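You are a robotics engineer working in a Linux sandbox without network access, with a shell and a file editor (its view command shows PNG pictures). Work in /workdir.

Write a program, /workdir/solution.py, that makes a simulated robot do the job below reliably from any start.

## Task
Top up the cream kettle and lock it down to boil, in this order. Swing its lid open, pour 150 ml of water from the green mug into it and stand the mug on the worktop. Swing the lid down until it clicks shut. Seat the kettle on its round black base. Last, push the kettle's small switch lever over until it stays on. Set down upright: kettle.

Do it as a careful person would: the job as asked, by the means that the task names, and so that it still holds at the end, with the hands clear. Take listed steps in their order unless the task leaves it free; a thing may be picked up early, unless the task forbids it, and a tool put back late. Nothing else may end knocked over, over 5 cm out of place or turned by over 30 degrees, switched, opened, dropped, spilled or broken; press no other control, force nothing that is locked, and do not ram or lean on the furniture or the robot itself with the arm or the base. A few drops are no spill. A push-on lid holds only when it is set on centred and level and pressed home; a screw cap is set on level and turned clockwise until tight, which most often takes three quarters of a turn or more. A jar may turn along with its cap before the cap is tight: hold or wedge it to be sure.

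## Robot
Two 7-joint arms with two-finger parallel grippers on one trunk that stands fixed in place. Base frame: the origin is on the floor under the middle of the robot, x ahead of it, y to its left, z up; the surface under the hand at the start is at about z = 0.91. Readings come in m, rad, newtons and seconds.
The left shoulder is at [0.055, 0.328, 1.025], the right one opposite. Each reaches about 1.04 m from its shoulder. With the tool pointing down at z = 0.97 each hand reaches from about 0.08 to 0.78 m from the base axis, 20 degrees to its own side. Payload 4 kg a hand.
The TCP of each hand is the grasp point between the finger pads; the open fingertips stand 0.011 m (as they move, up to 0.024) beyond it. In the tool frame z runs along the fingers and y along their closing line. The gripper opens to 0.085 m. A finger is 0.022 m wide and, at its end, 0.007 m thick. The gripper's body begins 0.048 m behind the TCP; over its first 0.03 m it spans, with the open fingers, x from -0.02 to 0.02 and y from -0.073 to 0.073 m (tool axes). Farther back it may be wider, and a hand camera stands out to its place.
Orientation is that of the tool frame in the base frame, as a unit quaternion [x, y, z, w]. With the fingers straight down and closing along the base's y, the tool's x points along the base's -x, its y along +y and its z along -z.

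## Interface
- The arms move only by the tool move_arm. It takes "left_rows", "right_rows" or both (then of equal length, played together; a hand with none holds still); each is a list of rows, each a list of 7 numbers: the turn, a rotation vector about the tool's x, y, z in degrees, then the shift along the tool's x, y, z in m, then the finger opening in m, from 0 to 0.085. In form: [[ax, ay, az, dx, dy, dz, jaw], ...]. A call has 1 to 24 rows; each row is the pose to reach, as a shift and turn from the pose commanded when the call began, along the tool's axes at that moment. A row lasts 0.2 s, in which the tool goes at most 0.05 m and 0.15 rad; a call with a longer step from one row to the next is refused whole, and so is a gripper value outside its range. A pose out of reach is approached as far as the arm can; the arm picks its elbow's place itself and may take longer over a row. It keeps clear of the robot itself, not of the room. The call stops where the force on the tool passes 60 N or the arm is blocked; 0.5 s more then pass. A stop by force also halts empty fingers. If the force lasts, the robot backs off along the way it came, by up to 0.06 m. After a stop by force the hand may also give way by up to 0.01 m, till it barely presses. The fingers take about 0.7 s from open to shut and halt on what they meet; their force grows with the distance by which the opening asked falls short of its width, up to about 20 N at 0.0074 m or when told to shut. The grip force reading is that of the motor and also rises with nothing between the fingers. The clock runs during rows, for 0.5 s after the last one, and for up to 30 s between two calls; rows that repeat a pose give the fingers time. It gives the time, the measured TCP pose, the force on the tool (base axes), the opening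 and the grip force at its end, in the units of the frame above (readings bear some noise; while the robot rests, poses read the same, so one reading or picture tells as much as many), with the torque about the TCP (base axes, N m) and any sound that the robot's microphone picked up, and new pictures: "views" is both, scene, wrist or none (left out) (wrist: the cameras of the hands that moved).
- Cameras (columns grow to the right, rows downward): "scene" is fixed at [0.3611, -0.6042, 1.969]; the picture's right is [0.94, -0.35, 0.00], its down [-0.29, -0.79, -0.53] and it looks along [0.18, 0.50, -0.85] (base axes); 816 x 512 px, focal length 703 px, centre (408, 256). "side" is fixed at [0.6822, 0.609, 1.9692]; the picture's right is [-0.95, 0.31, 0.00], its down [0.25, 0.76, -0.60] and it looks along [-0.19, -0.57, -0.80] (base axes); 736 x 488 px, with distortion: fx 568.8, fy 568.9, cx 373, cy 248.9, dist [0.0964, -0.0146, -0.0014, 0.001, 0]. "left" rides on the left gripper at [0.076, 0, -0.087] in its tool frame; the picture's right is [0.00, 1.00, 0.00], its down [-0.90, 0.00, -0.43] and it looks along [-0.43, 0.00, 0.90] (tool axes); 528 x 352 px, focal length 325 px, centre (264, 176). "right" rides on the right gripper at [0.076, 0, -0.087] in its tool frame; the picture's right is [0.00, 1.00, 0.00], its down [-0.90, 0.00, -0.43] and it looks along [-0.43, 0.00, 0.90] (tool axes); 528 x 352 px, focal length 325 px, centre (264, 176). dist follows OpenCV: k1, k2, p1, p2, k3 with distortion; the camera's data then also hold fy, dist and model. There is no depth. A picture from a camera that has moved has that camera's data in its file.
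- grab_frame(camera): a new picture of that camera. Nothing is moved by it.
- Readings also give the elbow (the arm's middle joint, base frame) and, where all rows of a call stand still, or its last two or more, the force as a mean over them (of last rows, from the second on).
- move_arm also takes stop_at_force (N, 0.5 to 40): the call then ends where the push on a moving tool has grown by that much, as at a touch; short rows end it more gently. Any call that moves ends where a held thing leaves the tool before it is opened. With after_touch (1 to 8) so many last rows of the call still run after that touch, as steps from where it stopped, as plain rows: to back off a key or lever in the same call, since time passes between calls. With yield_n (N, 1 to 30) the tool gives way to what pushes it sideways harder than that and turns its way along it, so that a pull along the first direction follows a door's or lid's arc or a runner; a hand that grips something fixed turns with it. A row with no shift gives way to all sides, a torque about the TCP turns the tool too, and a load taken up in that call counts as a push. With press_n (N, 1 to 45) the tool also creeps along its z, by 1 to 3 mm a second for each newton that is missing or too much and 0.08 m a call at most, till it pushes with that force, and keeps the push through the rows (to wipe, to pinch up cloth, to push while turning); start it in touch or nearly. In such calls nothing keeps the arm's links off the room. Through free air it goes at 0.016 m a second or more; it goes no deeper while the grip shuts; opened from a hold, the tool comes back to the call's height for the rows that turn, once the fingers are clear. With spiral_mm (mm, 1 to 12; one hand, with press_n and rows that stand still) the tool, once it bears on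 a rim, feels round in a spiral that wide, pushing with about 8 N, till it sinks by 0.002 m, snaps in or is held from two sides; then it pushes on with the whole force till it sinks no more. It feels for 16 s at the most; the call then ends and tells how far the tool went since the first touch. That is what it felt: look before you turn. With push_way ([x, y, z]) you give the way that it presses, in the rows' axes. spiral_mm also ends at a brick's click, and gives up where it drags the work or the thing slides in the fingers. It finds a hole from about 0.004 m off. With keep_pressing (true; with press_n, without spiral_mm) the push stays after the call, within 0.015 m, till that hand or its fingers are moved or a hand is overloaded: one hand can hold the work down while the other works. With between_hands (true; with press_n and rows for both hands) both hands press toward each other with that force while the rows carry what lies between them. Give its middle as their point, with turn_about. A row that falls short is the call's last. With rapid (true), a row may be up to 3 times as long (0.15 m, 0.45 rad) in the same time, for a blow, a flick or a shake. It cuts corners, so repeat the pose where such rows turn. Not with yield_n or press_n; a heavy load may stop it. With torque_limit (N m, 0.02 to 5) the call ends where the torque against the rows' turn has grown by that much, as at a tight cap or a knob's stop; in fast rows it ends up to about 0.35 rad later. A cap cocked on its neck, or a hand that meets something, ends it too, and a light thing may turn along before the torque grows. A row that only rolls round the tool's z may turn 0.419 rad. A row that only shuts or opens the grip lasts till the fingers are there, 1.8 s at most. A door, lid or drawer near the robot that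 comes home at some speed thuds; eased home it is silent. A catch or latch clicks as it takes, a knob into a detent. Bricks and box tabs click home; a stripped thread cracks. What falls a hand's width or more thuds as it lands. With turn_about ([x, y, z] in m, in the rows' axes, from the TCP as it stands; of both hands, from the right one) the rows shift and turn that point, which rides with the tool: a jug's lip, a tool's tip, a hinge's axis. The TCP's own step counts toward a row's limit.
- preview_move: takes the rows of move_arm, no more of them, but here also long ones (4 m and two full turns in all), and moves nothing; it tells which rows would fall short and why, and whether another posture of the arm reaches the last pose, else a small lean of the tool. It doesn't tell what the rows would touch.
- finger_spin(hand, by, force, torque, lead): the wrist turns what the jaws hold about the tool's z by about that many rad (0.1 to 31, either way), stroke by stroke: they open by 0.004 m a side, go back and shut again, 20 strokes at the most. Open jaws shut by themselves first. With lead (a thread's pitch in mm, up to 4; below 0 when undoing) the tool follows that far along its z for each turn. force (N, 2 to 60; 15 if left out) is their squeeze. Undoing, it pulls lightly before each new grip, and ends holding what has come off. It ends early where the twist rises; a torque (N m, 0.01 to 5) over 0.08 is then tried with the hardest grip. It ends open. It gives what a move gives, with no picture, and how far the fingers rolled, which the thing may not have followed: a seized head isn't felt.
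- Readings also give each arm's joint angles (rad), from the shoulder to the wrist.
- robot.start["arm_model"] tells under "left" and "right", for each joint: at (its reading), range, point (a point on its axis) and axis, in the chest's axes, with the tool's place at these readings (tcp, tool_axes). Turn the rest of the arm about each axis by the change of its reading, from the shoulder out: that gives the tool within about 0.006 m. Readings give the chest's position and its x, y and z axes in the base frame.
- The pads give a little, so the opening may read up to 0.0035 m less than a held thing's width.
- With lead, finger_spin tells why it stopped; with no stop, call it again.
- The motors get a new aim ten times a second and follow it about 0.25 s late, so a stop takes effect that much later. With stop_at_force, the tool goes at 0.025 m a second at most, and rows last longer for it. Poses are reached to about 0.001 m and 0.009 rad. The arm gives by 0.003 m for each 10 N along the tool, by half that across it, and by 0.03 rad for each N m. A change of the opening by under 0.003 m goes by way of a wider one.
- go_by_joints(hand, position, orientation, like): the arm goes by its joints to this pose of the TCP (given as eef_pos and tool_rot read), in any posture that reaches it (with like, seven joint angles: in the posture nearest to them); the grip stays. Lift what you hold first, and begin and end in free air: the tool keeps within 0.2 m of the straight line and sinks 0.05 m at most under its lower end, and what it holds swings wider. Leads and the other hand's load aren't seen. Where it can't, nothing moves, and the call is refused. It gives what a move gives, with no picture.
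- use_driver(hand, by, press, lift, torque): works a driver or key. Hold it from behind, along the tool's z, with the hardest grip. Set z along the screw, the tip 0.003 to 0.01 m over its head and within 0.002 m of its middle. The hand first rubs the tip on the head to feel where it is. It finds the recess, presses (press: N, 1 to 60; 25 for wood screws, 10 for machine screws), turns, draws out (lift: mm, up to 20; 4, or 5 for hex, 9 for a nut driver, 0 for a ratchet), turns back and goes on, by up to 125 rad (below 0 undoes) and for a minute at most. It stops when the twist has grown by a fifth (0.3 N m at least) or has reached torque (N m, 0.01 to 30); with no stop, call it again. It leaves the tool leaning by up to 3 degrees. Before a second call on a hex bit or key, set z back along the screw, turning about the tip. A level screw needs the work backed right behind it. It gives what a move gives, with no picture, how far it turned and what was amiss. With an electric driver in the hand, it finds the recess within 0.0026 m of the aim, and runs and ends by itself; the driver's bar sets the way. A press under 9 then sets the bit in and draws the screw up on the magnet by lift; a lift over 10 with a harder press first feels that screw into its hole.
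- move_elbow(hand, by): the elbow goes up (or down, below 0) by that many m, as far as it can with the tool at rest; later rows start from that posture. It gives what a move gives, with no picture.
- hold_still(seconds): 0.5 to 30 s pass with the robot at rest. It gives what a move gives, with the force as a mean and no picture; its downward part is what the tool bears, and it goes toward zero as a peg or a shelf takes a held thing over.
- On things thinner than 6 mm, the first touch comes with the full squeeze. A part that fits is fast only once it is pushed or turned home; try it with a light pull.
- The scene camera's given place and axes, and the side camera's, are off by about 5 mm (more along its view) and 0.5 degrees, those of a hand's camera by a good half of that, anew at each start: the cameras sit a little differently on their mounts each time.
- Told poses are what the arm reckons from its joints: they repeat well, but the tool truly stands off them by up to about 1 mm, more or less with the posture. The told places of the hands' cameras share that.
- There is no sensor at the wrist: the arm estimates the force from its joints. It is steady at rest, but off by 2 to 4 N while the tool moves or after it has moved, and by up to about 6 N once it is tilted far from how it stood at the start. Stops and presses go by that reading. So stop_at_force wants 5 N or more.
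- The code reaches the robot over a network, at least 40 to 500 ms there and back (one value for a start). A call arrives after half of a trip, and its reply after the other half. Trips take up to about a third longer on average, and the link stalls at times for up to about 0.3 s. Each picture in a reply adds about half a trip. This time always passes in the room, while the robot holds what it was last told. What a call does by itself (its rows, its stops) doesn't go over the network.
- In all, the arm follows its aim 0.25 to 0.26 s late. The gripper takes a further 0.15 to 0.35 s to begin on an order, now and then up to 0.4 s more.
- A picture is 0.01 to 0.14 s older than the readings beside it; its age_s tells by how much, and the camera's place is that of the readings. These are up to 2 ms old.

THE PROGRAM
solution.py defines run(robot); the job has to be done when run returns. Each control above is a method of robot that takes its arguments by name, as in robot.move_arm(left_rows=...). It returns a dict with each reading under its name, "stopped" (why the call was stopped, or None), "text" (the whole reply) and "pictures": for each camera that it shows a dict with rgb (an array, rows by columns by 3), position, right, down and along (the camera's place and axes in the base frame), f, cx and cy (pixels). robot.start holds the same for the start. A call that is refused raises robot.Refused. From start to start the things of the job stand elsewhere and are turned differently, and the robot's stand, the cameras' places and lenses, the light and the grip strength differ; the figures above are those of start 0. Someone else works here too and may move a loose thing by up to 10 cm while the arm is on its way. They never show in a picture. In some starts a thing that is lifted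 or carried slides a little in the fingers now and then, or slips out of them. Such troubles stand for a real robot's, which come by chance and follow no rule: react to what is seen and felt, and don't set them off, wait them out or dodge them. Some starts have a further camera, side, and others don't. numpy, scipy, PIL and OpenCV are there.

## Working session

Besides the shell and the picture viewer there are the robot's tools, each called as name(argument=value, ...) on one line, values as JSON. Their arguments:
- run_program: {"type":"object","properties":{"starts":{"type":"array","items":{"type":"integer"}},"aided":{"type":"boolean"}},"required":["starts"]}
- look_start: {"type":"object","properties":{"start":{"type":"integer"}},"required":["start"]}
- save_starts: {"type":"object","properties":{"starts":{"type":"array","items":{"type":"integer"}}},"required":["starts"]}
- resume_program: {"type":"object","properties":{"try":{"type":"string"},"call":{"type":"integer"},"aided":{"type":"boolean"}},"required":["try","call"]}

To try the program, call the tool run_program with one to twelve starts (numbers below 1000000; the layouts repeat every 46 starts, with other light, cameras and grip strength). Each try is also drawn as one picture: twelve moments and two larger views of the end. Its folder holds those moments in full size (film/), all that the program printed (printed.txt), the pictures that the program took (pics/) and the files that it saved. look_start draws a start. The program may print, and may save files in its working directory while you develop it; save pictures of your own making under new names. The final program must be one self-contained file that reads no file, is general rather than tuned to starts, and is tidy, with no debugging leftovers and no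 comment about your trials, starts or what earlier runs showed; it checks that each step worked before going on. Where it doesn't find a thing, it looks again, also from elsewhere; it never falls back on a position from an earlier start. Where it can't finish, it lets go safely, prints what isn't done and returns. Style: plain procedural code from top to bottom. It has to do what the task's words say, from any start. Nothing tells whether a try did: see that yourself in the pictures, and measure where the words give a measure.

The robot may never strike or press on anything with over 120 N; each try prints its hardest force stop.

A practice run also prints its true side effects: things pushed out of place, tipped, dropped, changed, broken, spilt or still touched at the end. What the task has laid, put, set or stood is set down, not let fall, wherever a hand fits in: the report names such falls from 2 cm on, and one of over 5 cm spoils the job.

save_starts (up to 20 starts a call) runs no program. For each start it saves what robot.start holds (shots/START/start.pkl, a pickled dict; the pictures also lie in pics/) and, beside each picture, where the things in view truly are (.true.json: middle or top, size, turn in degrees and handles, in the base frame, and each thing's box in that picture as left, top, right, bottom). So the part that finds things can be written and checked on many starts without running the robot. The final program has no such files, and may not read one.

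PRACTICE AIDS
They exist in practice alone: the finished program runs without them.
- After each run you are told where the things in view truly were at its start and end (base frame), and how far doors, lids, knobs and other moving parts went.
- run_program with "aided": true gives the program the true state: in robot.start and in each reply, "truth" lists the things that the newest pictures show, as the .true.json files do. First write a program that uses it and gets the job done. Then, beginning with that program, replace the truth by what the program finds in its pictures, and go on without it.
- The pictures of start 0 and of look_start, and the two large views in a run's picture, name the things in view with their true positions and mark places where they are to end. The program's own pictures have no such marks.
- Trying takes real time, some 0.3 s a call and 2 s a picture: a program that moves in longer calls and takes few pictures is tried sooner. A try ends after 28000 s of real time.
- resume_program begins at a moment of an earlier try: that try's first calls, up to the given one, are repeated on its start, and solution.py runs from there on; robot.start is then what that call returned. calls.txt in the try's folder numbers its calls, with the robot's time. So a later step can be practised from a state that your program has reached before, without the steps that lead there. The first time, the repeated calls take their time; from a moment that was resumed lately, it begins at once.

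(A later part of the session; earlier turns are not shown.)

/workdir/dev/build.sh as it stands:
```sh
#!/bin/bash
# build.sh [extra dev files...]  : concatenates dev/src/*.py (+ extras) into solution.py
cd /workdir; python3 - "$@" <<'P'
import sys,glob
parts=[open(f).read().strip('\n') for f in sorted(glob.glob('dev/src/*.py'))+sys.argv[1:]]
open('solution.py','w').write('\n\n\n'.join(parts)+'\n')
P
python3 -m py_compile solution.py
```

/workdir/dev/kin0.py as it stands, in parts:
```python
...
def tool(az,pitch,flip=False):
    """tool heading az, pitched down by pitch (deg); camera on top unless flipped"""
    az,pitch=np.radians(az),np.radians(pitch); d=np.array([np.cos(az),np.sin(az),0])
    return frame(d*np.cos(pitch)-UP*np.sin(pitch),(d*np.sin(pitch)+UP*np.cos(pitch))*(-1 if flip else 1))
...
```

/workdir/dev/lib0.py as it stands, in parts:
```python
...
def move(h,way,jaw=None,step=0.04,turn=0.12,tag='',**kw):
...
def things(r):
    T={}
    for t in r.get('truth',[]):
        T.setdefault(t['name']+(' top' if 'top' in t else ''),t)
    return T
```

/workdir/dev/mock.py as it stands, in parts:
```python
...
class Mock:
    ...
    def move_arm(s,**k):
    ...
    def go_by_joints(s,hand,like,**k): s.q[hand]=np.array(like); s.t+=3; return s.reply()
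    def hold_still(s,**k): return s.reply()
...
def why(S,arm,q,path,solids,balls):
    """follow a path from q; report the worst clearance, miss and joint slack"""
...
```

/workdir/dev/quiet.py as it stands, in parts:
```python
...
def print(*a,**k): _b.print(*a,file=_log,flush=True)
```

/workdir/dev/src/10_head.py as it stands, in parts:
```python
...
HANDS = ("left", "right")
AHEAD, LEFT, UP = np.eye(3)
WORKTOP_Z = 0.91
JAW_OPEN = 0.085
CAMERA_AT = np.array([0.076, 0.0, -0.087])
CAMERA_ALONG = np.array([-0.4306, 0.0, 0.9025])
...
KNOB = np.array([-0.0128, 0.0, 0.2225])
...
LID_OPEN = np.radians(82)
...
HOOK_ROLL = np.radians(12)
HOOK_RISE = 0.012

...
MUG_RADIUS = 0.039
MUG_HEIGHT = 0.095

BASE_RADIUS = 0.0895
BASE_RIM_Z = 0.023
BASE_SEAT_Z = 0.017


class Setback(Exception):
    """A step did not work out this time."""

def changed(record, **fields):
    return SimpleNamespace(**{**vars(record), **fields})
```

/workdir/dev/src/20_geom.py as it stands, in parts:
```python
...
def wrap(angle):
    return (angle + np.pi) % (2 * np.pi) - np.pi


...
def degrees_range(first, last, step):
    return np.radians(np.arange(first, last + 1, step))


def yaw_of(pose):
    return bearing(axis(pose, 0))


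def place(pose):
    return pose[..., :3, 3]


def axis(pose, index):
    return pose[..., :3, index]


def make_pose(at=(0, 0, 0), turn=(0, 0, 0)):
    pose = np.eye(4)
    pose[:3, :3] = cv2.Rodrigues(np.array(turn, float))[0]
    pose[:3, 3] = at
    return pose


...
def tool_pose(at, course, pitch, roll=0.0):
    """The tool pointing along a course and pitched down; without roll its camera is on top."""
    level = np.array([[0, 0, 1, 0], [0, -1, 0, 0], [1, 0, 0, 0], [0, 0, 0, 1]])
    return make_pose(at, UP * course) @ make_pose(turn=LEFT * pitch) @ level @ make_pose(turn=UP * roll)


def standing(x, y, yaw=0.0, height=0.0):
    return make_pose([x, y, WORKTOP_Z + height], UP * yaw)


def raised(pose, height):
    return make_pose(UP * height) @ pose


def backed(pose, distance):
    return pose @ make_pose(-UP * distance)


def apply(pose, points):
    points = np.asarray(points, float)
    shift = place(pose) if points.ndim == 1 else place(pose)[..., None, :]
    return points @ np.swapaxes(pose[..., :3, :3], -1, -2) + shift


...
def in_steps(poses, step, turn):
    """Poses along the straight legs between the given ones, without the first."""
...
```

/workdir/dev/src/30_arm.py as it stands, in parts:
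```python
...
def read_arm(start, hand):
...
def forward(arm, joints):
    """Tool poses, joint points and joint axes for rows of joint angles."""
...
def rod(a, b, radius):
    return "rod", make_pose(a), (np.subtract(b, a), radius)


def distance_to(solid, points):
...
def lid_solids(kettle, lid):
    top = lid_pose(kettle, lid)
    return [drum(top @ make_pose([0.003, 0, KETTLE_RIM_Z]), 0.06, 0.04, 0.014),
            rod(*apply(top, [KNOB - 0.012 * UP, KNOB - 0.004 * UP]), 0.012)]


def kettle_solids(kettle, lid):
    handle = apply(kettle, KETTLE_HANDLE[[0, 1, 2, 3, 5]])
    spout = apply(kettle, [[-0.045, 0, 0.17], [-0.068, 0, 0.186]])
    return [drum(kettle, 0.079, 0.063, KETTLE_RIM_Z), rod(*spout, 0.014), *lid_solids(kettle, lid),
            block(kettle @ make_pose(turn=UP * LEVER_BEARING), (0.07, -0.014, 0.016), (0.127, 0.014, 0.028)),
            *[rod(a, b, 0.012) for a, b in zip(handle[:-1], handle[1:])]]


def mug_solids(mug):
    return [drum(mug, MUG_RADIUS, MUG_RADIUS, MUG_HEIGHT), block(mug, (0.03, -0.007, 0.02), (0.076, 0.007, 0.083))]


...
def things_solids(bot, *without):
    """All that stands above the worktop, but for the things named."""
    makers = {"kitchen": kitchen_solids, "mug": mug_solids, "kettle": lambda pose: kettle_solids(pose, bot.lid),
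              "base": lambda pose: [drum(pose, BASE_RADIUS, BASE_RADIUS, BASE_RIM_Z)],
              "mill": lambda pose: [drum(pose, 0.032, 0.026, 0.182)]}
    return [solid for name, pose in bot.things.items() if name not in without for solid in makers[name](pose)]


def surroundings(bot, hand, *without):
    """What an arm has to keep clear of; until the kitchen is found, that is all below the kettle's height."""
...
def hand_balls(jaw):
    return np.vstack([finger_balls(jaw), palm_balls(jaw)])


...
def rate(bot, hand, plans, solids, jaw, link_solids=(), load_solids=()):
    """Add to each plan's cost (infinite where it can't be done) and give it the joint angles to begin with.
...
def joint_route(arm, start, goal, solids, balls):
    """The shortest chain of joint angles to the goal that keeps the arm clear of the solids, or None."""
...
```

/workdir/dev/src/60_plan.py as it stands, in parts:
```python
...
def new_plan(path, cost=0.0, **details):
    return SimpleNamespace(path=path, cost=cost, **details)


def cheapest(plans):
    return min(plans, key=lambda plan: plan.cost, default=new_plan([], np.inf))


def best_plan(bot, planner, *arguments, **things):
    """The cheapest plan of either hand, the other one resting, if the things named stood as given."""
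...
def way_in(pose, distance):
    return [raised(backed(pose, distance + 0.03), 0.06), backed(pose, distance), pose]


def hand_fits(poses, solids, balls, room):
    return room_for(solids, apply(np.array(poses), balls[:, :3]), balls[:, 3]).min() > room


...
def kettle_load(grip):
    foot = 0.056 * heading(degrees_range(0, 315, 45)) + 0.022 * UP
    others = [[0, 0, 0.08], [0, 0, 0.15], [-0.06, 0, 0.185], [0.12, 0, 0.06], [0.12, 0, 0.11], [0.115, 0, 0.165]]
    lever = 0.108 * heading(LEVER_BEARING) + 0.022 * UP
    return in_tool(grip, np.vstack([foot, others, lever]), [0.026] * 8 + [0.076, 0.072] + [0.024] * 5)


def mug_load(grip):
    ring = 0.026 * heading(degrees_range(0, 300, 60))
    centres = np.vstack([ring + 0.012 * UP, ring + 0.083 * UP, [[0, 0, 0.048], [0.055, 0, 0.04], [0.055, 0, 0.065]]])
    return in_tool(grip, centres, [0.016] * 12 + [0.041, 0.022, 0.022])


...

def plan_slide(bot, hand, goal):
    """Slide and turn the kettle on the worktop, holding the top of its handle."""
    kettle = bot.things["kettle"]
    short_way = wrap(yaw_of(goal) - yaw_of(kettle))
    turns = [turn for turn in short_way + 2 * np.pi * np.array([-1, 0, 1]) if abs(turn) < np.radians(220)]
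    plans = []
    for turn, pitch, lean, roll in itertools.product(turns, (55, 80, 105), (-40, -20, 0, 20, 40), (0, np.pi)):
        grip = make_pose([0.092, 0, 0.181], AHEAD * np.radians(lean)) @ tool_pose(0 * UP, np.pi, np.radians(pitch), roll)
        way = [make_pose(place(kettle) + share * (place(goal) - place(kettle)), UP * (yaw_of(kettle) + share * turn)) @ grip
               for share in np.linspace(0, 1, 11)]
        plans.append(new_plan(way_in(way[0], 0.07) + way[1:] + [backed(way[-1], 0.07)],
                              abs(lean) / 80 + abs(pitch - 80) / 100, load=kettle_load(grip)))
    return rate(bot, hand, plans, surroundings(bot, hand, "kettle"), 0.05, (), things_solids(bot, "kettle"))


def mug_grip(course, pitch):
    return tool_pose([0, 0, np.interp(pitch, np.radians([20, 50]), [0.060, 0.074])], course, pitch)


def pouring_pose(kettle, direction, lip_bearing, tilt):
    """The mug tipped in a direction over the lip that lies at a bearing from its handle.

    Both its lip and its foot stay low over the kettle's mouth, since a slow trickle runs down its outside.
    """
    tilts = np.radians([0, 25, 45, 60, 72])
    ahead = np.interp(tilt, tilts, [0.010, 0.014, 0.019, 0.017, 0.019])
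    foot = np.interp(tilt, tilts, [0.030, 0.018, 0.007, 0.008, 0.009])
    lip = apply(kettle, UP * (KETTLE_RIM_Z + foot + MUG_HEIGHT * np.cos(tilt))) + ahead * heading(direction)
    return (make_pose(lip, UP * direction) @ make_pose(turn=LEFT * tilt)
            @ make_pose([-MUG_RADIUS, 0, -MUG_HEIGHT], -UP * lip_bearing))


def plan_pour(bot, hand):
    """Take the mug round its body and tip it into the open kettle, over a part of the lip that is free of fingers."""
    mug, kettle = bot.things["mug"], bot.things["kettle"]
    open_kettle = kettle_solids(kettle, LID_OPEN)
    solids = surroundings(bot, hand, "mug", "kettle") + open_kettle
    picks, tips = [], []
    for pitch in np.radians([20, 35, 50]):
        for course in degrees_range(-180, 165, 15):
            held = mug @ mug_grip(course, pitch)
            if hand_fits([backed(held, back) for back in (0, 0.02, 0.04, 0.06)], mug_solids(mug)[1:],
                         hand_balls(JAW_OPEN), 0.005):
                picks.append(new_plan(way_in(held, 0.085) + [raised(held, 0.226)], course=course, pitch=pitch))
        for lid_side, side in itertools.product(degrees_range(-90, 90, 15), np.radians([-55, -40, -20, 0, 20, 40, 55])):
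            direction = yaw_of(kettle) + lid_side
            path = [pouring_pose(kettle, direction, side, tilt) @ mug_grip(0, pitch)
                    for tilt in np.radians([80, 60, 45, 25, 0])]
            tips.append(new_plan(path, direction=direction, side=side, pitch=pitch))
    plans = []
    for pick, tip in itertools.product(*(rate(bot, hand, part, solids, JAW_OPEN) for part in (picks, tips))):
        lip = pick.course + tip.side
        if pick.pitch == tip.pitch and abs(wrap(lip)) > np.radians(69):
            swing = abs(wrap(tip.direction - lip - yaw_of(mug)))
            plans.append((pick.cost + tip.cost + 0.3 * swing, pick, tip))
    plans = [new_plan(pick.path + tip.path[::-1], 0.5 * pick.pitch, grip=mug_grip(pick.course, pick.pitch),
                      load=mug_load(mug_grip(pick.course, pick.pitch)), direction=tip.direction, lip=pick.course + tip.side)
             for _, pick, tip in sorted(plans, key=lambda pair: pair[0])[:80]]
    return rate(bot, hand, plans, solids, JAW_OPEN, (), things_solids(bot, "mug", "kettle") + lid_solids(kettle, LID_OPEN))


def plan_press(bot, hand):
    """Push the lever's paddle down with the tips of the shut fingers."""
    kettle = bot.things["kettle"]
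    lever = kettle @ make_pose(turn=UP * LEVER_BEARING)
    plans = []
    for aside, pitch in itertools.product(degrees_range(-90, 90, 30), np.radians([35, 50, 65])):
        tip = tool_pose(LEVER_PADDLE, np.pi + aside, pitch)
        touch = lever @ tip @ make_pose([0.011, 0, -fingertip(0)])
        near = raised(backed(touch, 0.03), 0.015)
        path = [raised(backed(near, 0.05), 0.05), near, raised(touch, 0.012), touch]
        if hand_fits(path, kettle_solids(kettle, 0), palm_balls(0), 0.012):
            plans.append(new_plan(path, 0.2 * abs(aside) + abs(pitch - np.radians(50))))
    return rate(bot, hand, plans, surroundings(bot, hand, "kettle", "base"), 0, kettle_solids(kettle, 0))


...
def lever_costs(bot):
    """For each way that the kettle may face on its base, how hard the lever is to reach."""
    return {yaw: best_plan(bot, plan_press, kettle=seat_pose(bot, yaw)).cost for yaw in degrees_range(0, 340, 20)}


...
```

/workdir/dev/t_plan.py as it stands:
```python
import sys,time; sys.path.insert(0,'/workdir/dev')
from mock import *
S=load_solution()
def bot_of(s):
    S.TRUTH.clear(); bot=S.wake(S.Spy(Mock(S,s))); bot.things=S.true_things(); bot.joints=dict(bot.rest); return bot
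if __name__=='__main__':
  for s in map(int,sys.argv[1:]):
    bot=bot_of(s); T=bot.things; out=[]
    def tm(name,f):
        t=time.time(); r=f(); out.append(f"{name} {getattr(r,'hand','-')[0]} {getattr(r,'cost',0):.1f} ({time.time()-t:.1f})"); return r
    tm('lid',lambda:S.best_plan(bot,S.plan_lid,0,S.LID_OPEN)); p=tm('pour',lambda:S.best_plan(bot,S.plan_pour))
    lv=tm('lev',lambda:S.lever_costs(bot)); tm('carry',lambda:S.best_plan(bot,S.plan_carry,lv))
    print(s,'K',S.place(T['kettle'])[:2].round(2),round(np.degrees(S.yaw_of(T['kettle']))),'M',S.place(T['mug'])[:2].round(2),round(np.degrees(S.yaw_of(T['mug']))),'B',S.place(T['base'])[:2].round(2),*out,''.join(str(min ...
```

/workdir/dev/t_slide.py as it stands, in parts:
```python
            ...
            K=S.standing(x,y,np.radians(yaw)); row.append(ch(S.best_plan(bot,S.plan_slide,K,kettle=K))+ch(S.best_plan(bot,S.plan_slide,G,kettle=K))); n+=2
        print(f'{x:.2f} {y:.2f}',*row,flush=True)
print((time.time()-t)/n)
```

```bash
cd /workdir; python3 - <<'P'
s=open('dev/src/60_plan.py').read()
a=s.index("def plan_slide"); b=s.index("def pouring_pose")
s=s[:a]+'''def plan_slide(bot, hand, goal):
    """Slide and turn the kettle on the worktop by the top of its handle, or draw it nearer by its knob."""
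    kettle = bot.things["kettle"]
    short_way = wrap(yaw_of(goal) - yaw_of(kettle))
    turns = [turn for turn in short_way + 2 * np.pi * np.array([-1, 0, 1]) if abs(turn) < np.radians(220)]
    grips = [(make_pose([0.092, 0, 0.181], AHEAD * np.radians(lean)) @ tool_pose(0 * UP, np.pi, np.radians(pitch), roll),
              abs(lean) / 80 + abs(pitch - 80) / 100)
             for pitch, lean, roll in itertools.product((55, 80, 105), (-40, -20, 0, 20, 40), (0, np.pi))]
    if abs(short_way) < 0.3 and (place(goal) - place(kettle)) @ axis(kettle, 0) < 0:
        grips += [(backed(tool_pose(KNOB, course, np.radians(pitch)), 0.0165), 3.0)
                  for course in degrees_range(-60, 60, 30) for pitch in (50, 64)]
    plans = []
    for turn, (grip, cost) in itertools.product(turns, grips):
        way = [make_pose(place(kettle) + share * (place(goal) - place(kettle)), UP * (yaw_of(kettle) + share * turn)) @ grip
               for share in np.linspace(0, 1, 11)]
        plans.append(new_plan(way_in(way[0], 0.06) + way[1:] + [backed(way[-1], 0.06)], cost,
                              grip=grip, load=kettle_load(grip)))
    return rate(bot, hand, plans, surroundings(bot, hand, "kettle"), 0.05, (), things_solids(bot, "kettle"))


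def mug_grip(course, pitch):
    return tool_pose([0, 0, np.interp(pitch, np.radians([20, 50]), [0.060, 0.074])], course, pitch)


def clear_of_handle(pitches):
    """The courses and pitches at which the open hand can go round the mug's body."""
    return [(course, pitch) for pitch in np.radians(pitches) for course in degrees_range(-180, 165, 15)
            if balls_fit([backed(mug_grip(course, pitch), back) for back in (0, 0.02, 0.04, 0.06)],
                         mug_solids(np.eye(4))[1:], hand_balls(JAW_OPEN), 0.005)]


def plan_mug_shift(bot, hand, goal):
    """Stand the mug elsewhere, lifting it only a little."""
    mug, plans = bot.things["mug"], []
    for course, pitch in clear_of_handle([35, 50, 65, 80]):
        grip = mug_grip(course, pitch)
        path = way_in(mug @ grip, 0.08) + [raised(mug @ grip, 0.015), raised(goal @ grip, 0.015), goal @ grip]
        plans.append(new_plan(path + [backed(path[-1], 0.08)], grip=grip, load=mug_load(grip), goal=goal))
    return rate(bot, hand, plans, surroundings(bot, hand, "mug"), JAW_OPEN, (), things_solids(bot, "mug"))


'''+s[b:]
a=s.index("def plan_pour"); b=s.index("def plan_press")
s=s[:a]+'''def plan_pour(bot, hand, goal=None):
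    """Take the mug round its body, tip it into the open kettle between the fingers, and stand it at the goal."""
    mug, kettle = bot.things["mug"], bot.things["kettle"]
    solids = surroundings(bot, hand, "mug", "kettle") + kettle_solids(kettle, LID_OPEN)
    picks, tips, pairs, plans = [], [], [], []
    for course, pitch in clear_of_handle([20, 35, 50]):
        held = mug @ mug_grip(course, pitch)
        picks.append(new_plan(way_in(held, 0.08) + [raised(held, MUG_LIFT)], course=course, pitch=pitch))
    picks = rate(bot, hand, picks, solids, JAW_OPEN)
    for pitch, side in itertools.product({pick.pitch for pick in picks}, np.radians([-55, -40, -20, 0, 20, 40, 55])):
        for direction in yaw_of(kettle) + side / 2 + degrees_range(-45, 45, 10):
            path = [pouring_pose(kettle, direction, side, tilt) @ mug_grip(0, pitch)
                    for tilt in np.radians([80, 60, 45, 25, 0])]
            tips.append(new_plan(path, direction=direction, side=side, pitch=pitch))
    for pick, tip in itertools.product(picks, rate(bot, hand, tips, solids, JAW_OPEN)):
        lip = pick.course + tip.side
        if pick.pitch == tip.pitch and abs(wrap(lip)) > np.radians(69):
            pairs.append(new_plan(pick.path + tip.path[::-1], direction=tip.direction, lip=lip, pitch=pick.pitch,
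                                  cost=pick.cost + tip.cost + 0.3 * abs(wrap(tip.direction - lip - yaw_of(mug))),
                                  grip=np.linalg.inv(mug) @ pick.path[2]))
    for pair in sorted(pairs, key=lambda plan: plan.cost)[:60]:
        for end in [mug] if goal is None else [goal @ make_pose(turn=UP * turn) for turn in (-0.6, 0, 0.6)]:
            way_back = [pair.path[4], raised(end @ pair.grip, MUG_LIFT), end @ pair.grip, backed(end @ pair.grip, 0.08)]
            plans.append(changed(pair, path=pair.path + way_back, cost=0.5 * pair.pitch, load=mug_load(pair.grip), goal=end))
    return rate(bot, hand, plans, solids, JAW_OPEN, (), things_solids(bot, "mug", "kettle") + lid_solids(kettle, LID_OPEN))


'''+s[b:]
s=s.replace("hand_fits","balls_fit")
s+='''

# ---------------------------------------------------------------- where to put things

def free_spots(bot, name, wished, turns, count):
    """The poses nearest to the wished one at which the kettle or the mug stands free on the worktop."""
    load = (kettle_load if name == "kettle" else mug_load)(np.eye(4))
    border = 0.11 if name == "kettle" else 0.07
    solids, corner = things_solids(bot, name), np.linalg.inv(bot.things["kitchen"])
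    shifts = np.arange(-6, 7) * 0.055
    spots = []
    for x, y, turn in sorted(itertools.product(shifts, shifts, turns), key=lambda s: np.linalg.norm(s * np.array([1, 1, 0.2]))):
        spot = standing(*(place(wished)[:2] + [x, y]), yaw_of(wished) + turn)
        depth, across, _ = apply(corner, place(spot))
        if depth > border and SINK[0, 1] + border < across < -border and balls_fit([spot], solids, load, 0.03):
            spots.append(spot)
        if len(spots) == count:
            break
    return spots


def first_good(options, good):
    """The first option that costs less than good, which grows as the search goes on; else the cheapest."""
    seen = []
    for option in options:
        seen.append(option)
        if cheapest(seen).cost < good + 0.1 * len(seen):
            break
    return cheapest(seen)


def without_mug(bot):
    return changed(bot, things={name: pose for name, pose in bot.things.items() if name != "mug"})


def filling_places(bot, mug, count):
    """Places for the kettle, its present one first, each with the cost of filling it there and carrying it off."""
    cleared = without_mug(bot)
    levers = None
    for number, kettle in enumerate([bot.things["kettle"]] + free_spots(cleared, "kettle", HANDY_KETTLE, (0, -0.26, 0.26), count)):
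        cost = best_plan(bot, plan_lid, 0, LID_OPEN, kettle=kettle, mug=mug).cost + (number > 0)
        if np.isfinite(cost) and balls_fit([kettle], mug_solids(mug), kettle_load(np.eye(4)), 0.02 * (number > 0)):
            cost += best_plan(bot, plan_pour, kettle=kettle, mug=mug).cost
            if np.isfinite(cost):
                levers = levers or lever_costs(cleared)
                cost += 0.5 * min(best_plan(cleared, plan_carry, levers, kettle=kettle).cost, 4)
                yield new_plan([], cost, kettle=kettle, mug=mug)


def mug_shifts(bot):
    """Ways to stand the mug where it is easier to pour from, each with the cost of the filling that follows."""
    for spot in free_spots(bot, "mug", HANDY_MUG, (0, -0.4, 0.4), 30):
        plan = best_plan(bot, plan_mug_shift, spot)
        if plan.cost < 4:
            yield changed(plan, cost=0.5 * plan.cost + 1 + first_good(filling_places(bot, spot, 4), 6).cost)


def pours(bot):
    """Ways to pour, each with the cost of carrying the kettle past the place where the mug ends up."""
    levers = lever_costs(without_mug(bot))
    unhindered = min(best_plan(without_mug(bot), plan_carry, levers).cost, 6)
    for goal in [None] + free_spots(bot, "mug", bot.things["mug"], (0,), 40)[1:]:
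        carry = best_plan(bot, plan_carry, levers, mug=bot.things["mug"] if goal is None else goal)
        hindrance = min(carry.cost, 6) - unhindered
        if goal is None or hindrance < 1.2:
            plan = best_plan(bot, plan_pour, goal)
            yield changed(plan, cost=plan.cost + hindrance + 0.5 * (goal is not None))


def slides_toward(bot, goal):
    """The slide that brings the kettle to the goal, then those from whose end a second one does."""
    yield best_plan(bot, plan_slide, goal)
    for spot in free_spots(bot, "kettle", standing(*TURNING_PLACE), (0,), 6):
        for turn in degrees_range(0, 330, 30):
            stop = standing(*place(spot)[:2], yaw_of(bot.things["kettle"]) + turn)
            plan = best_plan(bot, plan_slide, stop)
            if np.isfinite(plan.cost):
                yield changed(plan, cost=plan.cost + min(best_plan(bot, plan_slide, goal, kettle=stop).cost, 8))
'''
s=s.replace("def free_spots(","""HANDY_KETTLE = standing(0.53, -0.13, np.radians(-98))
HANDY_MUG = standing(0.53, 0.10, np.radians(15))
TURNING_PLACE = (0.5, -0.27)


def free_spots(""")
open('dev/src/60_plan.py','w').write(s)
s=open('dev/src/10_head.py').read()
s=s.replace("HOOK_RISE = 0.012","HOOK_RISE = 0.014").replace("MUG_HEIGHT = 0.095\n","MUG_HEIGHT = 0.095\nMUG_BORE = 0.035\nMUG_FLOOR_Z = 0.006\nMUG_LIFT = 0.226\nWANTED_ML = 150\n")
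s=s.replace("BASE_SEAT_Z = 0.017\n","""BASE_SEAT_Z = 0.017

# Kitchen frame: origin at the worktop's front left corner, x toward the wall.
SINK = np.array([[0.092, -0.782, 0], [0.597, -0.782, 0], [0.597, -1.312, 0], [0.092, -1.312, 0]])
""")
open('dev/src/10_head.py','w').write(s)
P
cat > dev/src/40_move.py <<'P'
# ---------------------------------------------------------------- moving

def note(bot, reply):
    """Keep the readings of a reply."""
    for hand in HANDS:
        bot.joints[hand] = np.array(reply[hand + "_joint angles"])
        bot.tool[hand] = make_pose(reply[hand + "_eef_pos"], Rotation.from_quat(reply[hand + "_tool_rot"]).as_rotvec())
        bot.width[hand] = reply[hand + "_gripper_width"]
        bot.force[hand] = np.array(reply.get(hand + "_mean force", reply[hand + "_ft_force"]))
    bot.clicks += "click" in str(reply.get("heard", ""))
    return reply


def play(bot, hand, poses, jaw=None, **options):
    """Send one row for each pose; gives the reason if the hand did not get to the last one."""
    if jaw is not None:
        bot.jaw[hand] = jaw
    for first in range(0, len(poses), 24):
        chunk = np.array(poses[first:first + 24])
        moves = np.linalg.inv(bot.aim[hand]) @ chunk
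        rows = np.column_stack([Rotation.from_matrix(moves[:, :3, :3]).as_rotvec(degrees=True), place(moves),
                                np.full(len(moves), bot.jaw[hand])])
        reply = note(bot, bot.robot.move_arm(**{hand + "_rows": rows.tolist()}, **options))
        if reply["stopped"] or "out of reach" in reply["text"]:
            bot.aim[hand] = bot.tool[hand]
            return reply["stopped"] or "out of reach"
        bot.aim[hand] = chunk[-1]
    return None


def glide(bot, hand, poses, jaw=None, speed=0.15, spin=0.6):
    """Move the tool in straight legs through the poses, at the speed (m/s) and spin (rad/s)."""
    reason = play(bot, hand, in_steps([bot.aim[hand], *poses], 0.2 * speed, 0.2 * spin), jaw)
    if reason:
        raise Setback(f"the {hand} hand was stopped: {reason}")


def feel(bot, hand, poses, force):
    """Move slowly through the poses; tells whether a push of that force ended the move."""
    return bool(play(bot, hand, in_steps([bot.aim[hand], *poses], 0.005, 0.04), stop_at_force=force))


def set_jaw(bot, hand, jaw):
    play(bot, hand, [bot.aim[hand]], jaw)


def pause(bot, seconds):
    note(bot, bot.robot.hold_still(seconds=seconds))


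def swing(bot, hand, goal):
    """Go straight to the joint angles, in parts that keep the tool near a line; tells whether the arm got there."""
    start = bot.joints[hand]
    tools = forward(bot.arm[hand], np.linspace(start, goal, 15))[0]
    ends = place(tools[[0, -1]])
    short = np.abs(goal - start).max() < 0.3
    if short or (distance_to(rod(ends[0], ends[1] + 1e-6, 0), place(tools)).max() < 0.14
                 and place(tools)[:, 2].min() > ends[:, 2].min() - 0.03):
        try:
            reply = note(bot, bot.robot.go_by_joints(
                hand=hand, position=ends[1].tolist(), like=goal.tolist(),
                orientation=Rotation.from_matrix(tools[-1, :3, :3]).as_quat().tolist()))
        except bot.robot.Refused:
            if short:
                return False
        else:
            bot.aim[hand] = bot.tool[hand] if reply["stopped"] else tools[-1]
            if reply["stopped"]:
                raise Setback(f"the {hand} arm was stopped: {reply['stopped']}")
            return np.abs(goal - bot.joints[hand]).max() < 0.3
    return swing(bot, hand, (start + goal) / 2) and swing(bot, hand, goal)


def travel(bot, hand, goal):
    """Bring the empty arm to the joint angles through free air."""
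    for _ in range(3):
        route = joint_route(bot.arm[hand], bot.joints[hand], goal, surroundings(bot, hand), hand_balls(bot.jaw[hand]))
        if route and all(swing(bot, hand, stop) for stop in route):
            return
        play(bot, hand, in_steps([bot.aim[hand], raised(bot.aim[hand], 0.04)], 0.02, 1))
    raise Setback(f"the {hand} arm found no free way")


def rest(bot, hand):
    if np.abs(bot.joints[hand] - bot.rest[hand]).max() > 0.3:
        travel(bot, hand, bot.rest[hand])


def looking_at(target, course, pitch, distance, roll=0.0):
    """The tool pose whose camera looks at the target along a course, pitched down, from a distance."""
    pose = tool_pose(target, course, pitch - np.cos(roll) * np.arccos(CAMERA_ALONG[2]), roll)
    return pose @ make_pose(-CAMERA_AT - distance * CAMERA_ALONG)


def resting_joints(bot, hand):
    """A posture out of the other arm's way, from which the hand's camera sees the worktop before the robot."""
    side = 1 if hand == "right" else -1
    plans = [new_plan([looking_at([0.6, -0.06 * side, WORKTOP_Z], np.radians(course) * side, np.radians(pitch), 0.72)],
                      abs(course - 60) / 20 + abs(pitch - 48) / 10) for course in (50, 60) for pitch in (48, 54)]
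    return cheapest(rate(bot, hand, plans, surroundings(bot, hand), JAW_OPEN)).joints


def wake(robot):
    """The program's state: what the robot reads, what it was told, and what it has found."""
    bot = SimpleNamespace(robot=robot, arm={hand: read_arm(robot.start, hand) for hand in HANDS}, joints={}, tool={},
                          width={}, force={}, clicks=0, things={}, lid=0.0, latched=True, poured=0.0,
                          cameras=list(robot.start["pictures"]), mounts={})
    note(bot, robot.start)
    bot.aim = dict(bot.tool)
    bot.jaw = {hand: min(JAW_OPEN, bot.width[hand]) for hand in HANDS}
    bot.rest = {hand: resting_joints(bot, hand) for hand in HANDS}
    return bot
P
cat > dev/t_arr.py <<'P'
from t_plan import *
ps=lambda T:f"({S.place(T)[0]:.2f},{S.place(T)[1]:.2f},{np.degrees(S.yaw_of(T)):.0f})"
ch=lambda p: f"{p.hand[0]}{p.cost:.1f}" if np.isfinite(p.cost) else 'XXXX'
def trial(bot,tag):
    T=bot.things; t=time.time(); out=[f"{tag} K{ps(T['kettle'])} M{ps(T['mug'])}"]
    for i in range(5):
        f=S.first_good(S.filling_places(bot,T['mug'],20),6)
        if f.cost>7.5:
            m=S.first_good(S.mug_shifts(bot),8)
            if m.cost<f.cost: out.append(f'MUG{ch(m)}>{f.cost:.1f}'+ps(m.goal)); T['mug']=m.goal; continue
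        if not np.isfinite(f.cost): out.append('NOPLACE'); break
        if f.kettle is T['kettle']: break
        p=S.first_good(S.slides_toward(bot,f.kettle),2.6)
        if not np.isfinite(p.cost): out.append('NOSLIDE'); break
        T['kettle']=p.path[-2]@np.linalg.inv(p.grip); out.append('s'+ch(p)+ps(T['kettle']))
    p=S.first_good(S.pours(bot),4.3); out.append(f'f{f.cost:.1f} pour '+ch(p))
    if np.isfinite(p.cost):
        out.append(f'p{np.degrees(p.pitch):.0f}'+('' if p.goal is T['mug'] else ' to'+ps(p.goal))); T['mug']=p.goal
    c=S.best_plan(bot,S.plan_carry,S.lever_costs(bot)); out.append('carry '+ch(c)+' '+str(getattr(c,'height','')))
    print(*out,f'{time.time()-t:.0f}s',flush=True)
if __name__=='__main__':
    for s in map(int,sys.argv[1:]): trial(bot_of(s),s)
P
dev/build.sh dev/dbg.py; export OMP_NUM_THREADS=1; (python3 dev/t_arr.py $(seq 0 17) > /tmp/a.txt 2>&1 &  python3 dev/t_arr.py $(seq 18 35) > /tmp/b.txt 2>&1; wait); cat /tmp/a.txt /tmp/b.txt
```

```text
0 K(0.60,-0.15,-172) M(0.37,0.14,-122) sr0.9(0.53,-0.07,-98) f5.8 pour l4.2 p50 carry l1.8 0.05 14s
1 K(0.80,-0.29,-172) M(0.46,0.06,60) sr2.5(0.53,-0.13,-98) f5.4 pour l4.4 p50 to(0.41,0.01,60) carry l2.9 0.05 14s
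2 K(0.77,-0.38,58) M(0.51,0.20,46) sr3.0(0.50,-0.27,148) sr1.1(0.53,-0.13,-98) f5.0 pour r3.2 p20 carry l1.7 0.05 12s
3 K(0.49,-0.14,-86) M(0.51,0.10,154) sr0.7(0.53,-0.13,-98) f5.1 pour l3.8 p50 carry l2.3 0.05 7s
4 K(0.52,-0.25,66) M(0.59,0.25,-121) sr2.0(0.59,-0.13,-83) f5.3 pour l3.5 p50 carry l1.7 0.05 11s
5 K(0.56,-0.23,-149) M(0.59,0.02,-23) f5.6 pour l4.6 p20 carry r3.1 0.125 9s
6 K(0.48,-0.24,111) M(0.34,0.20,-11) MUGl7.5>inf(0.53,0.10,15) sr2.4(0.53,-0.13,-98) f5.1 pour r3.8 p20 to(0.48,0.21,49) carry l2.0 0.05 37s
7 K(0.49,-0.31,-110) M(0.38,0.02,-37) sr1.0(0.53,-0.13,-98) f5.1 pour l4.1 p35 carry l2.4 0.05 7s
8 K(0.51,-0.33,91) M(0.39,0.06,-153) sr2.1(0.48,-0.13,-113) f5.9 pour l4.9 p50 to(0.50,0.17,173) carry l2.8 0.05 23s
9 K(0.57,-0.31,-178) M(0.46,0.17,13) sr0.7(0.53,-0.07,-98) f6.0 pour l4.7 p50 to(0.40,0.23,13) carry l1.9 0.05 24s
10 K(0.61,-0.10,74) M(0.43,0.18,55) sl2.6(0.50,-0.27,74) sr1.6(0.53,-0.13,-98) f5.2 pour l3.5 p50 carry l1.6 0.05 17s
11 K(0.52,-0.36,91) M(0.35,-0.04,-71) sr3.0(0.50,-0.27,91) sr2.3(0.53,-0.13,-98) f4.5 pour l4.0 p35 to(0.35,0.01,-71) carry l2.3 0.05 13s
12 K(0.53,-0.13,-79) M(0.55,0.07,37) f6.2 pour r3.1 p20 carry XXXX  6s
13 K(0.62,-0.27,-111) M(0.46,0.21,132) sr1.0(0.48,-0.13,-113) f5.6 pour l3.7 p50 carry l2.3 0.05 12s
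14 K(0.56,-0.27,-47) M(0.51,0.21,-83) sr1.4(0.53,-0.08,-98) f6.0 pour l4.7 p50 to(0.56,0.21,-117) carry l2.5 0.05 18s
15 K(0.58,-0.24,60) M(0.44,0.04,7) sl2.6(0.50,-0.27,60) sr1.7(0.53,-0.13,-98) f5.1 pour l4.4 p50 to(0.44,0.10,41) carry l1.8 0.05 14s
16 K(0.58,-0.21,130) M(0.27,0.10,42) sr2.0(0.53,-0.08,-98) f5.4 pour l3.7 p50 carry l1.8 0.05 11s
17 K(0.62,-0.17,164) M(0.55,0.18,-64) sr1.5(0.59,-0.08,-83) f6.0 pour l4.3 p50 carry l1.6 0.05 22s
18 K(0.81,-0.24,171) M(0.54,0.01,79) NOSLIDE f6.9 pour XXXX carry XXXX  38s
19 K(0.51,-0.31,51) M(0.52,0.02,-105) sr3.0(0.50,-0.27,171) sr1.4(0.59,-0.13,-113) f5.6 pour l5.1 p35 to(0.46,0.07,-105) carry r2.6 0.05 32s
20 K(0.70,-0.22,156) M(0.34,0.31,11) MUGl8.0>inf(0.59,0.21,15) sr1.1(0.53,-0.18,-113) f5.3 pour r3.5 p20 carry l1.9 0.05 43s
21 K(0.81,-0.21,-115) M(0.40,0.19,57) sr2.7(0.53,-0.13,-98) f5.3 pour l3.6 p50 carry l1.6 0.05 12s
22 K(0.79,-0.36,120) M(0.40,0.02,4) sr1.8(0.53,-0.13,-98) f5.2 pour r3.4 p20 carry l1.6 0.05 9s
23 K(0.50,-0.22,70) M(0.40,0.08,165) sr1.6(0.53,-0.13,-98) f5.5 pour l3.8 p50 carry l1.6 0.05 10s
24 K(0.49,-0.25,27) M(0.41,0.21,-14) MUGl7.3>inf(0.48,0.10,15) sr1.5(0.53,-0.13,-98) f5.0 pour r3.4 p20 carry l1.8 0.05 33s
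25 K(0.50,-0.21,-67) M(0.44,0.27,15) f6.9 pour r4.0 p35 carry XXXX  20s
26 K(0.63,-0.17,99) M(0.32,0.31,1) MUGr7.4>inf(0.53,0.10,15) sl2.7(0.50,-0.27,129) sr1.5(0.53,-0.13,-98) f5.0 pour r4.6 p20 to(0.42,0.10,15) carry l2.4 0.125 37s
27 K(0.56,-0.29,-62) M(0.50,-0.01,40) sr1.4(0.53,-0.18,-113) f5.4 pour l4.6 p35 to(0.50,0.16,74) carry l1.8 0.05 21s
28 K(0.70,-0.30,31) M(0.51,0.12,109) sr2.9(0.50,-0.27,31) sr1.5(0.53,-0.13,-98) f5.4 pour l4.0 p50 carry l3.1 0.05 19s
29 K(0.59,-0.02,-10) M(0.32,0.20,-74) MUGl7.5>8.2(0.48,0.10,15) sr2.2(0.53,-0.13,-98) f5.0 pour r4.0 p20 carry l2.4 0.125 28s
30 K(0.64,-0.30,-118) M(0.34,0.29,-20) MUGr8.1>inf(0.42,0.21,15) f6.6 pour r4.5 p35 carry l2.1 0.05 42s
31 K(0.60,-0.19,161) M(0.58,0.20,-137) sr1.3(0.59,-0.13,-83) f5.2 pour l3.4 p50 carry l1.7 0.05 10s
32 K(0.46,-0.28,132) M(0.57,0.09,106) sr1.4(0.53,-0.13,-98) f5.2 pour l3.8 p50 to(0.57,0.20,106) carry l2.2 0.05 10s
33 K(0.48,-0.18,-22) M(0.59,0.29,132) sr1.4(0.53,-0.13,-98) f5.1 pour l3.3 p50 carry l1.7 0.05 7s
34 K(0.48,-0.31,-76) M(0.41,0.19,18) f6.4 pour r3.5 p35 carry XXXX  9s
35 K(0.39,-0.35,56) M(0.38,0.09,20) sr1.7(0.53,-0.13,-98) f5.3 pour l3.5 p50 carry l1.6 0.05 12s
```

```bash
cd /workdir; python3 - <<'P'
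s=open('dev/src/60_plan.py').read()
a=s.index("def plan_pour"); b=s.index("def plan_press")
s=s[:a]+'''def plan_pour(bot, hand):
    """Take the mug round its body from the side and tip it into the open kettle, between the fingers."""
    mug, kettle = bot.things["mug"], bot.things["kettle"]
    solids = surroundings(bot, hand, "mug", "kettle") + kettle_solids(kettle, LID_OPEN)
    picks, tips, plans = [], [], []
    for course, pitch in clear_of_handle([POUR_PITCH]):
        grip = mug_grip(course, pitch)
        picks.append(new_plan(way_in(mug @ grip, 0.07) + [raised(mug @ grip, MUG_LIFT)], course=course, grip=grip))
    picks = rate(bot, hand, picks, solids, JAW_OPEN)
    for side, aside in itertools.product(degrees_range(-45, 45, 15), degrees_range(-30, 30, 10)) if picks else ():
        direction = yaw_of(kettle) + side / 2 + aside
        path = [pouring_pose(kettle, direction, side, tilt) @ mug_grip(0, np.radians(POUR_PITCH))
                for tilt in np.radians([80, 60, 45, 25, 0])]
        tips.append(new_plan(path, direction=direction, side=side))
    for pick, tip in itertools.product(picks, rate(bot, hand, tips, solids, JAW_OPEN)):
        lip = pick.course + tip.side
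        if abs(wrap(lip)) > np.radians(69):
            plans.append(changed(pick, path=pick.path + tip.path[::-1], direction=tip.direction, lip=lip,
                                 cost=pick.cost + tip.cost + 0.3 * abs(wrap(tip.direction - lip - yaw_of(mug)))))
    plans = [changed(plan, cost=0, load=mug_load(plan.grip)) for plan in sorted(plans, key=lambda plan: plan.cost)[:100]]
    return rate(bot, hand, plans, solids, JAW_OPEN, (), things_solids(bot, "mug", "kettle") + lid_solids(kettle, LID_OPEN))


'''+s[b:]
s=s.replace("def mug_grip(","POUR_PITCH = 22\n\n\ndef mug_grip(")
open('dev/src/60_plan.py','w').write(s)
P
dev/build.sh dev/dbg.py
cat > dev/t_map.py <<'P'
from t_plan import *
ch=lambda p: (p.hand[0]+f'{p.cost:.1f}') if np.isfinite(p.cost) else '....'
bot=bot_of(1); T=bot.things; lv=S.lever_costs(S.without_mug(bot))
print([round(np.degrees(c)) for c,p in S.clear_of_handle([22])])
if sys.argv[1]=='k':
    Y=[45,60,75,90,240,255,270,285,300]; print(' '*10,*[f'{y:^16d}' for y in Y])
    for x in(0.46,0.53,0.6):
      for y in(-0.25,-0.15,-0.05):
        row=[]
        for yaw in Y:
            K=S.standing(x,y,np.radians(yaw)); l=S.best_plan(S.without_mug(bot),S.plan_lid,0,S.LID_OPEN,kettle=K)
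            row.append(ch(l)+ch(S.best_plan(bot,S.plan_pour,kettle=K,mug=S.standing(0.55,0.15,0)))+ch(S.best_plan(bot,S.plan_pour,kettle=K,mug=S.standing(0.55,0.15,1.2)))+ch(S.best_plan(S.without_mug(bot),S.plan_carry,lv,kettle=K)))
        print(f'{x:.2f} {y:.2f}',*row,flush=True)
else:
    Y=range(-90,181,30); print(' '*10,*[f'{y:^4d}' for y in Y]); K=S.standing(0.53,-0.13,np.radians(-85))
    for x in(0.35,0.45,0.55,0.62):
      for y in(0.02,0.12,0.22,0.3):
        print(f'{x:.2f} {y:5.2f}',*[ch(S.best_plan(bot,S.plan_pour,kettle=K,mug=S.standing(x,y,np.radians(yaw)))) for yaw in Y],flush=True)
    for yaw in(0,1.2):
        p=S.best_plan(bot,S.plan_pour,kettle=K,mug=S.standing(0.55,0.15,yaw)); print(np.degrees([p.course,p.lip-p.course,p.direction]).round(),p.joints.round(2))
        b=S.changed(bot,things={**T,'kettle':K},lid=S.LID_OPEN); print(*why(S,bot.arm[p.hand],p.joints,p.path,S.surroundings(b,p.hand,'mug'),S.hand_balls(0.085)))
P
export OMP_NUM_THREADS=1; (python3 dev/t_map.py k > /tmp/a.txt 2>&1 &  python3 dev/t_map.py m > /tmp/b.txt 2>&1; wait); cat /tmp/a.txt /tmp/b.txt
```

```text
[-45, -30, -15, 0, 15, 30, 45]
                  45               60               75               90              240              255              270              285              300       
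0.46 -0.25 ............l3.5 ............l3.3 r3.0........l3.0 r1.9........l3.7 r0.6r4.5r3.2l2.4 r0.7r4.5r3.1.... r0.8r4.4r3.1.... r0.8r4.4r2.9.... r1.9r4.5r2.7....
0.46 -0.15 l1.0........r4.3 l1.3........r3.7 l1.0........r3.5 l0.9........l3.1 r0.7........l2.7 r0.8r4.5r3.3l2.7 r0.9r4.5r3.3.... r0.9r4.5r3.2.... r1.1r4.5r2.9....
0.46 -0.05 l1.4........r4.8 l1.5........r4.1 l1.3........r3.6 l0.9........r3.7 r0.6........r2.7 r0.7r4.8....l2.8 r0.9r4.5....l2.8 r0.9r4.3........ r1.0r4.4........
0.53 -0.25 ............l4.5 ............l4.0 r2.2........l3.6 r1.2........l3.1 r0.8r4.1l3.0l2.5 r0.9r4.1r3.3.... r1.0r4.1l3.0.... r1.1r4.1r2.8.... ....r4.1r2.7r3.5
0.53 -0.15 l2.4........l3.8 ............r3.6 ............r3.3 r2.2........l3.0 r0.7r4.4l2.7l1.9 r0.9r4.2l2.6l2.2 r1.0r4.1r3.4.... r1.1r4.1r3.2.... r1.5r4.1r2.8....
0.53 -0.05 l1.8........l4.5 l1.7........r4.0 l1.7........r3.5 l1.0........r3.3 r0.6........r2.1 r0.9r4.2r3.7l2.0 r0.9r4.0r3.7l2.0 r1.0r4.0r3.4l2.2 r1.0r4.0r3.0l2.2
0.60 -0.25 ................ ................ ................ r0.8............ r0.9r3.9l3.2.... r1.0r3.8l3.0.... r1.0r3.8r3.1.... ....r3.8r2.8.... ....r4.0r2.6r4.5
0.60 -0.15 ................ ................ ............l4.1 ............l3.8 r0.8r4.1r4.2l2.5 r0.9r3.8r3.7l2.8 r1.0r3.8r3.3l3.3 r1.4r3.8r3.0l3.6 r2.2r3.8r2.7r3.6
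0.60 -0.05 ............l3.9 l2.5........r4.0 l3.2........r3.4 l2.5........r3.2 r0.8....l2.7r1.9 r0.9r3.8l2.6l1.9 r1.0r3.8l2.6l2.2 r1.0r3.8r3.0l2.7 r1.1r3.8r2.8l3.4
[-45, -30, -15, 0, 15, 30, 45]
           -90  -60  -30   0    30   60   90  120  150  180 
0.35  0.02 l2.4 .... .... .... .... .... .... r4.0 .... ....
0.35  0.12 .... .... .... .... r4.0 r4.5 .... r3.7 .... ....
0.35  0.22 .... .... .... .... .... r3.1 r3.9 .... .... ....
0.35  0.30 .... .... .... .... .... r3.0 r3.3 .... .... ....
0.45  0.02 .... .... .... r2.9 r3.0 l3.2 .... .... .... ....
0.45  0.12 .... .... .... .... r2.5 r3.2 r5.0 .... .... ....
0.45  0.22 .... .... .... .... r2.7 r2.9 r3.7 .... .... ....
0.45  0.30 .... .... .... .... .... r2.4 r3.3 r2.5 .... ....
0.55  0.02 .... .... l3.2 r2.0 r2.8 .... .... .... .... ....
0.55  0.12 .... .... .... r2.7 r2.4 r3.2 r3.9 .... .... ....
0.55  0.22 .... .... .... .... r2.6 r2.6 l3.4 .... .... ....
0.55  0.30 .... .... .... .... r3.4 r2.5 r2.5 .... .... ....
0.62  0.02 .... .... l2.8 l2.4 r2.7 .... .... .... .... ....
0.62  0.12 .... .... .... l3.6 r2.9 r3.1 .... .... .... ....
0.62  0.22 .... .... .... .... r2.6 r2.6 l3.0 .... .... ....
0.62  0.30 .... .... .... .... .... r2.5 l2.7 .... .... ....
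[-30. -45. -88.] [ 1.47  1.12  0.57  0.57  0.67  1.67 -1.66]
(0.012, 'step', 23, 'solid', 9, 'drum', [0.53, -0.13, 0.91], [0.0, 0.046, 0.003, 0.011]) miss 0.0 (0.05, 'j4', 9)
[ -45.  -30. -110.] [ 0.46  0.59 -1.02  2.01 -1.65 -1.79  0.68]
(0.022, 'step', 25, 'solid', 9, 'drum', [0.53, -0.13, 0.91], [0.0, 0.046, 0.003, 0.011]) miss 0.0 (0.25, 'j6', 0)
```

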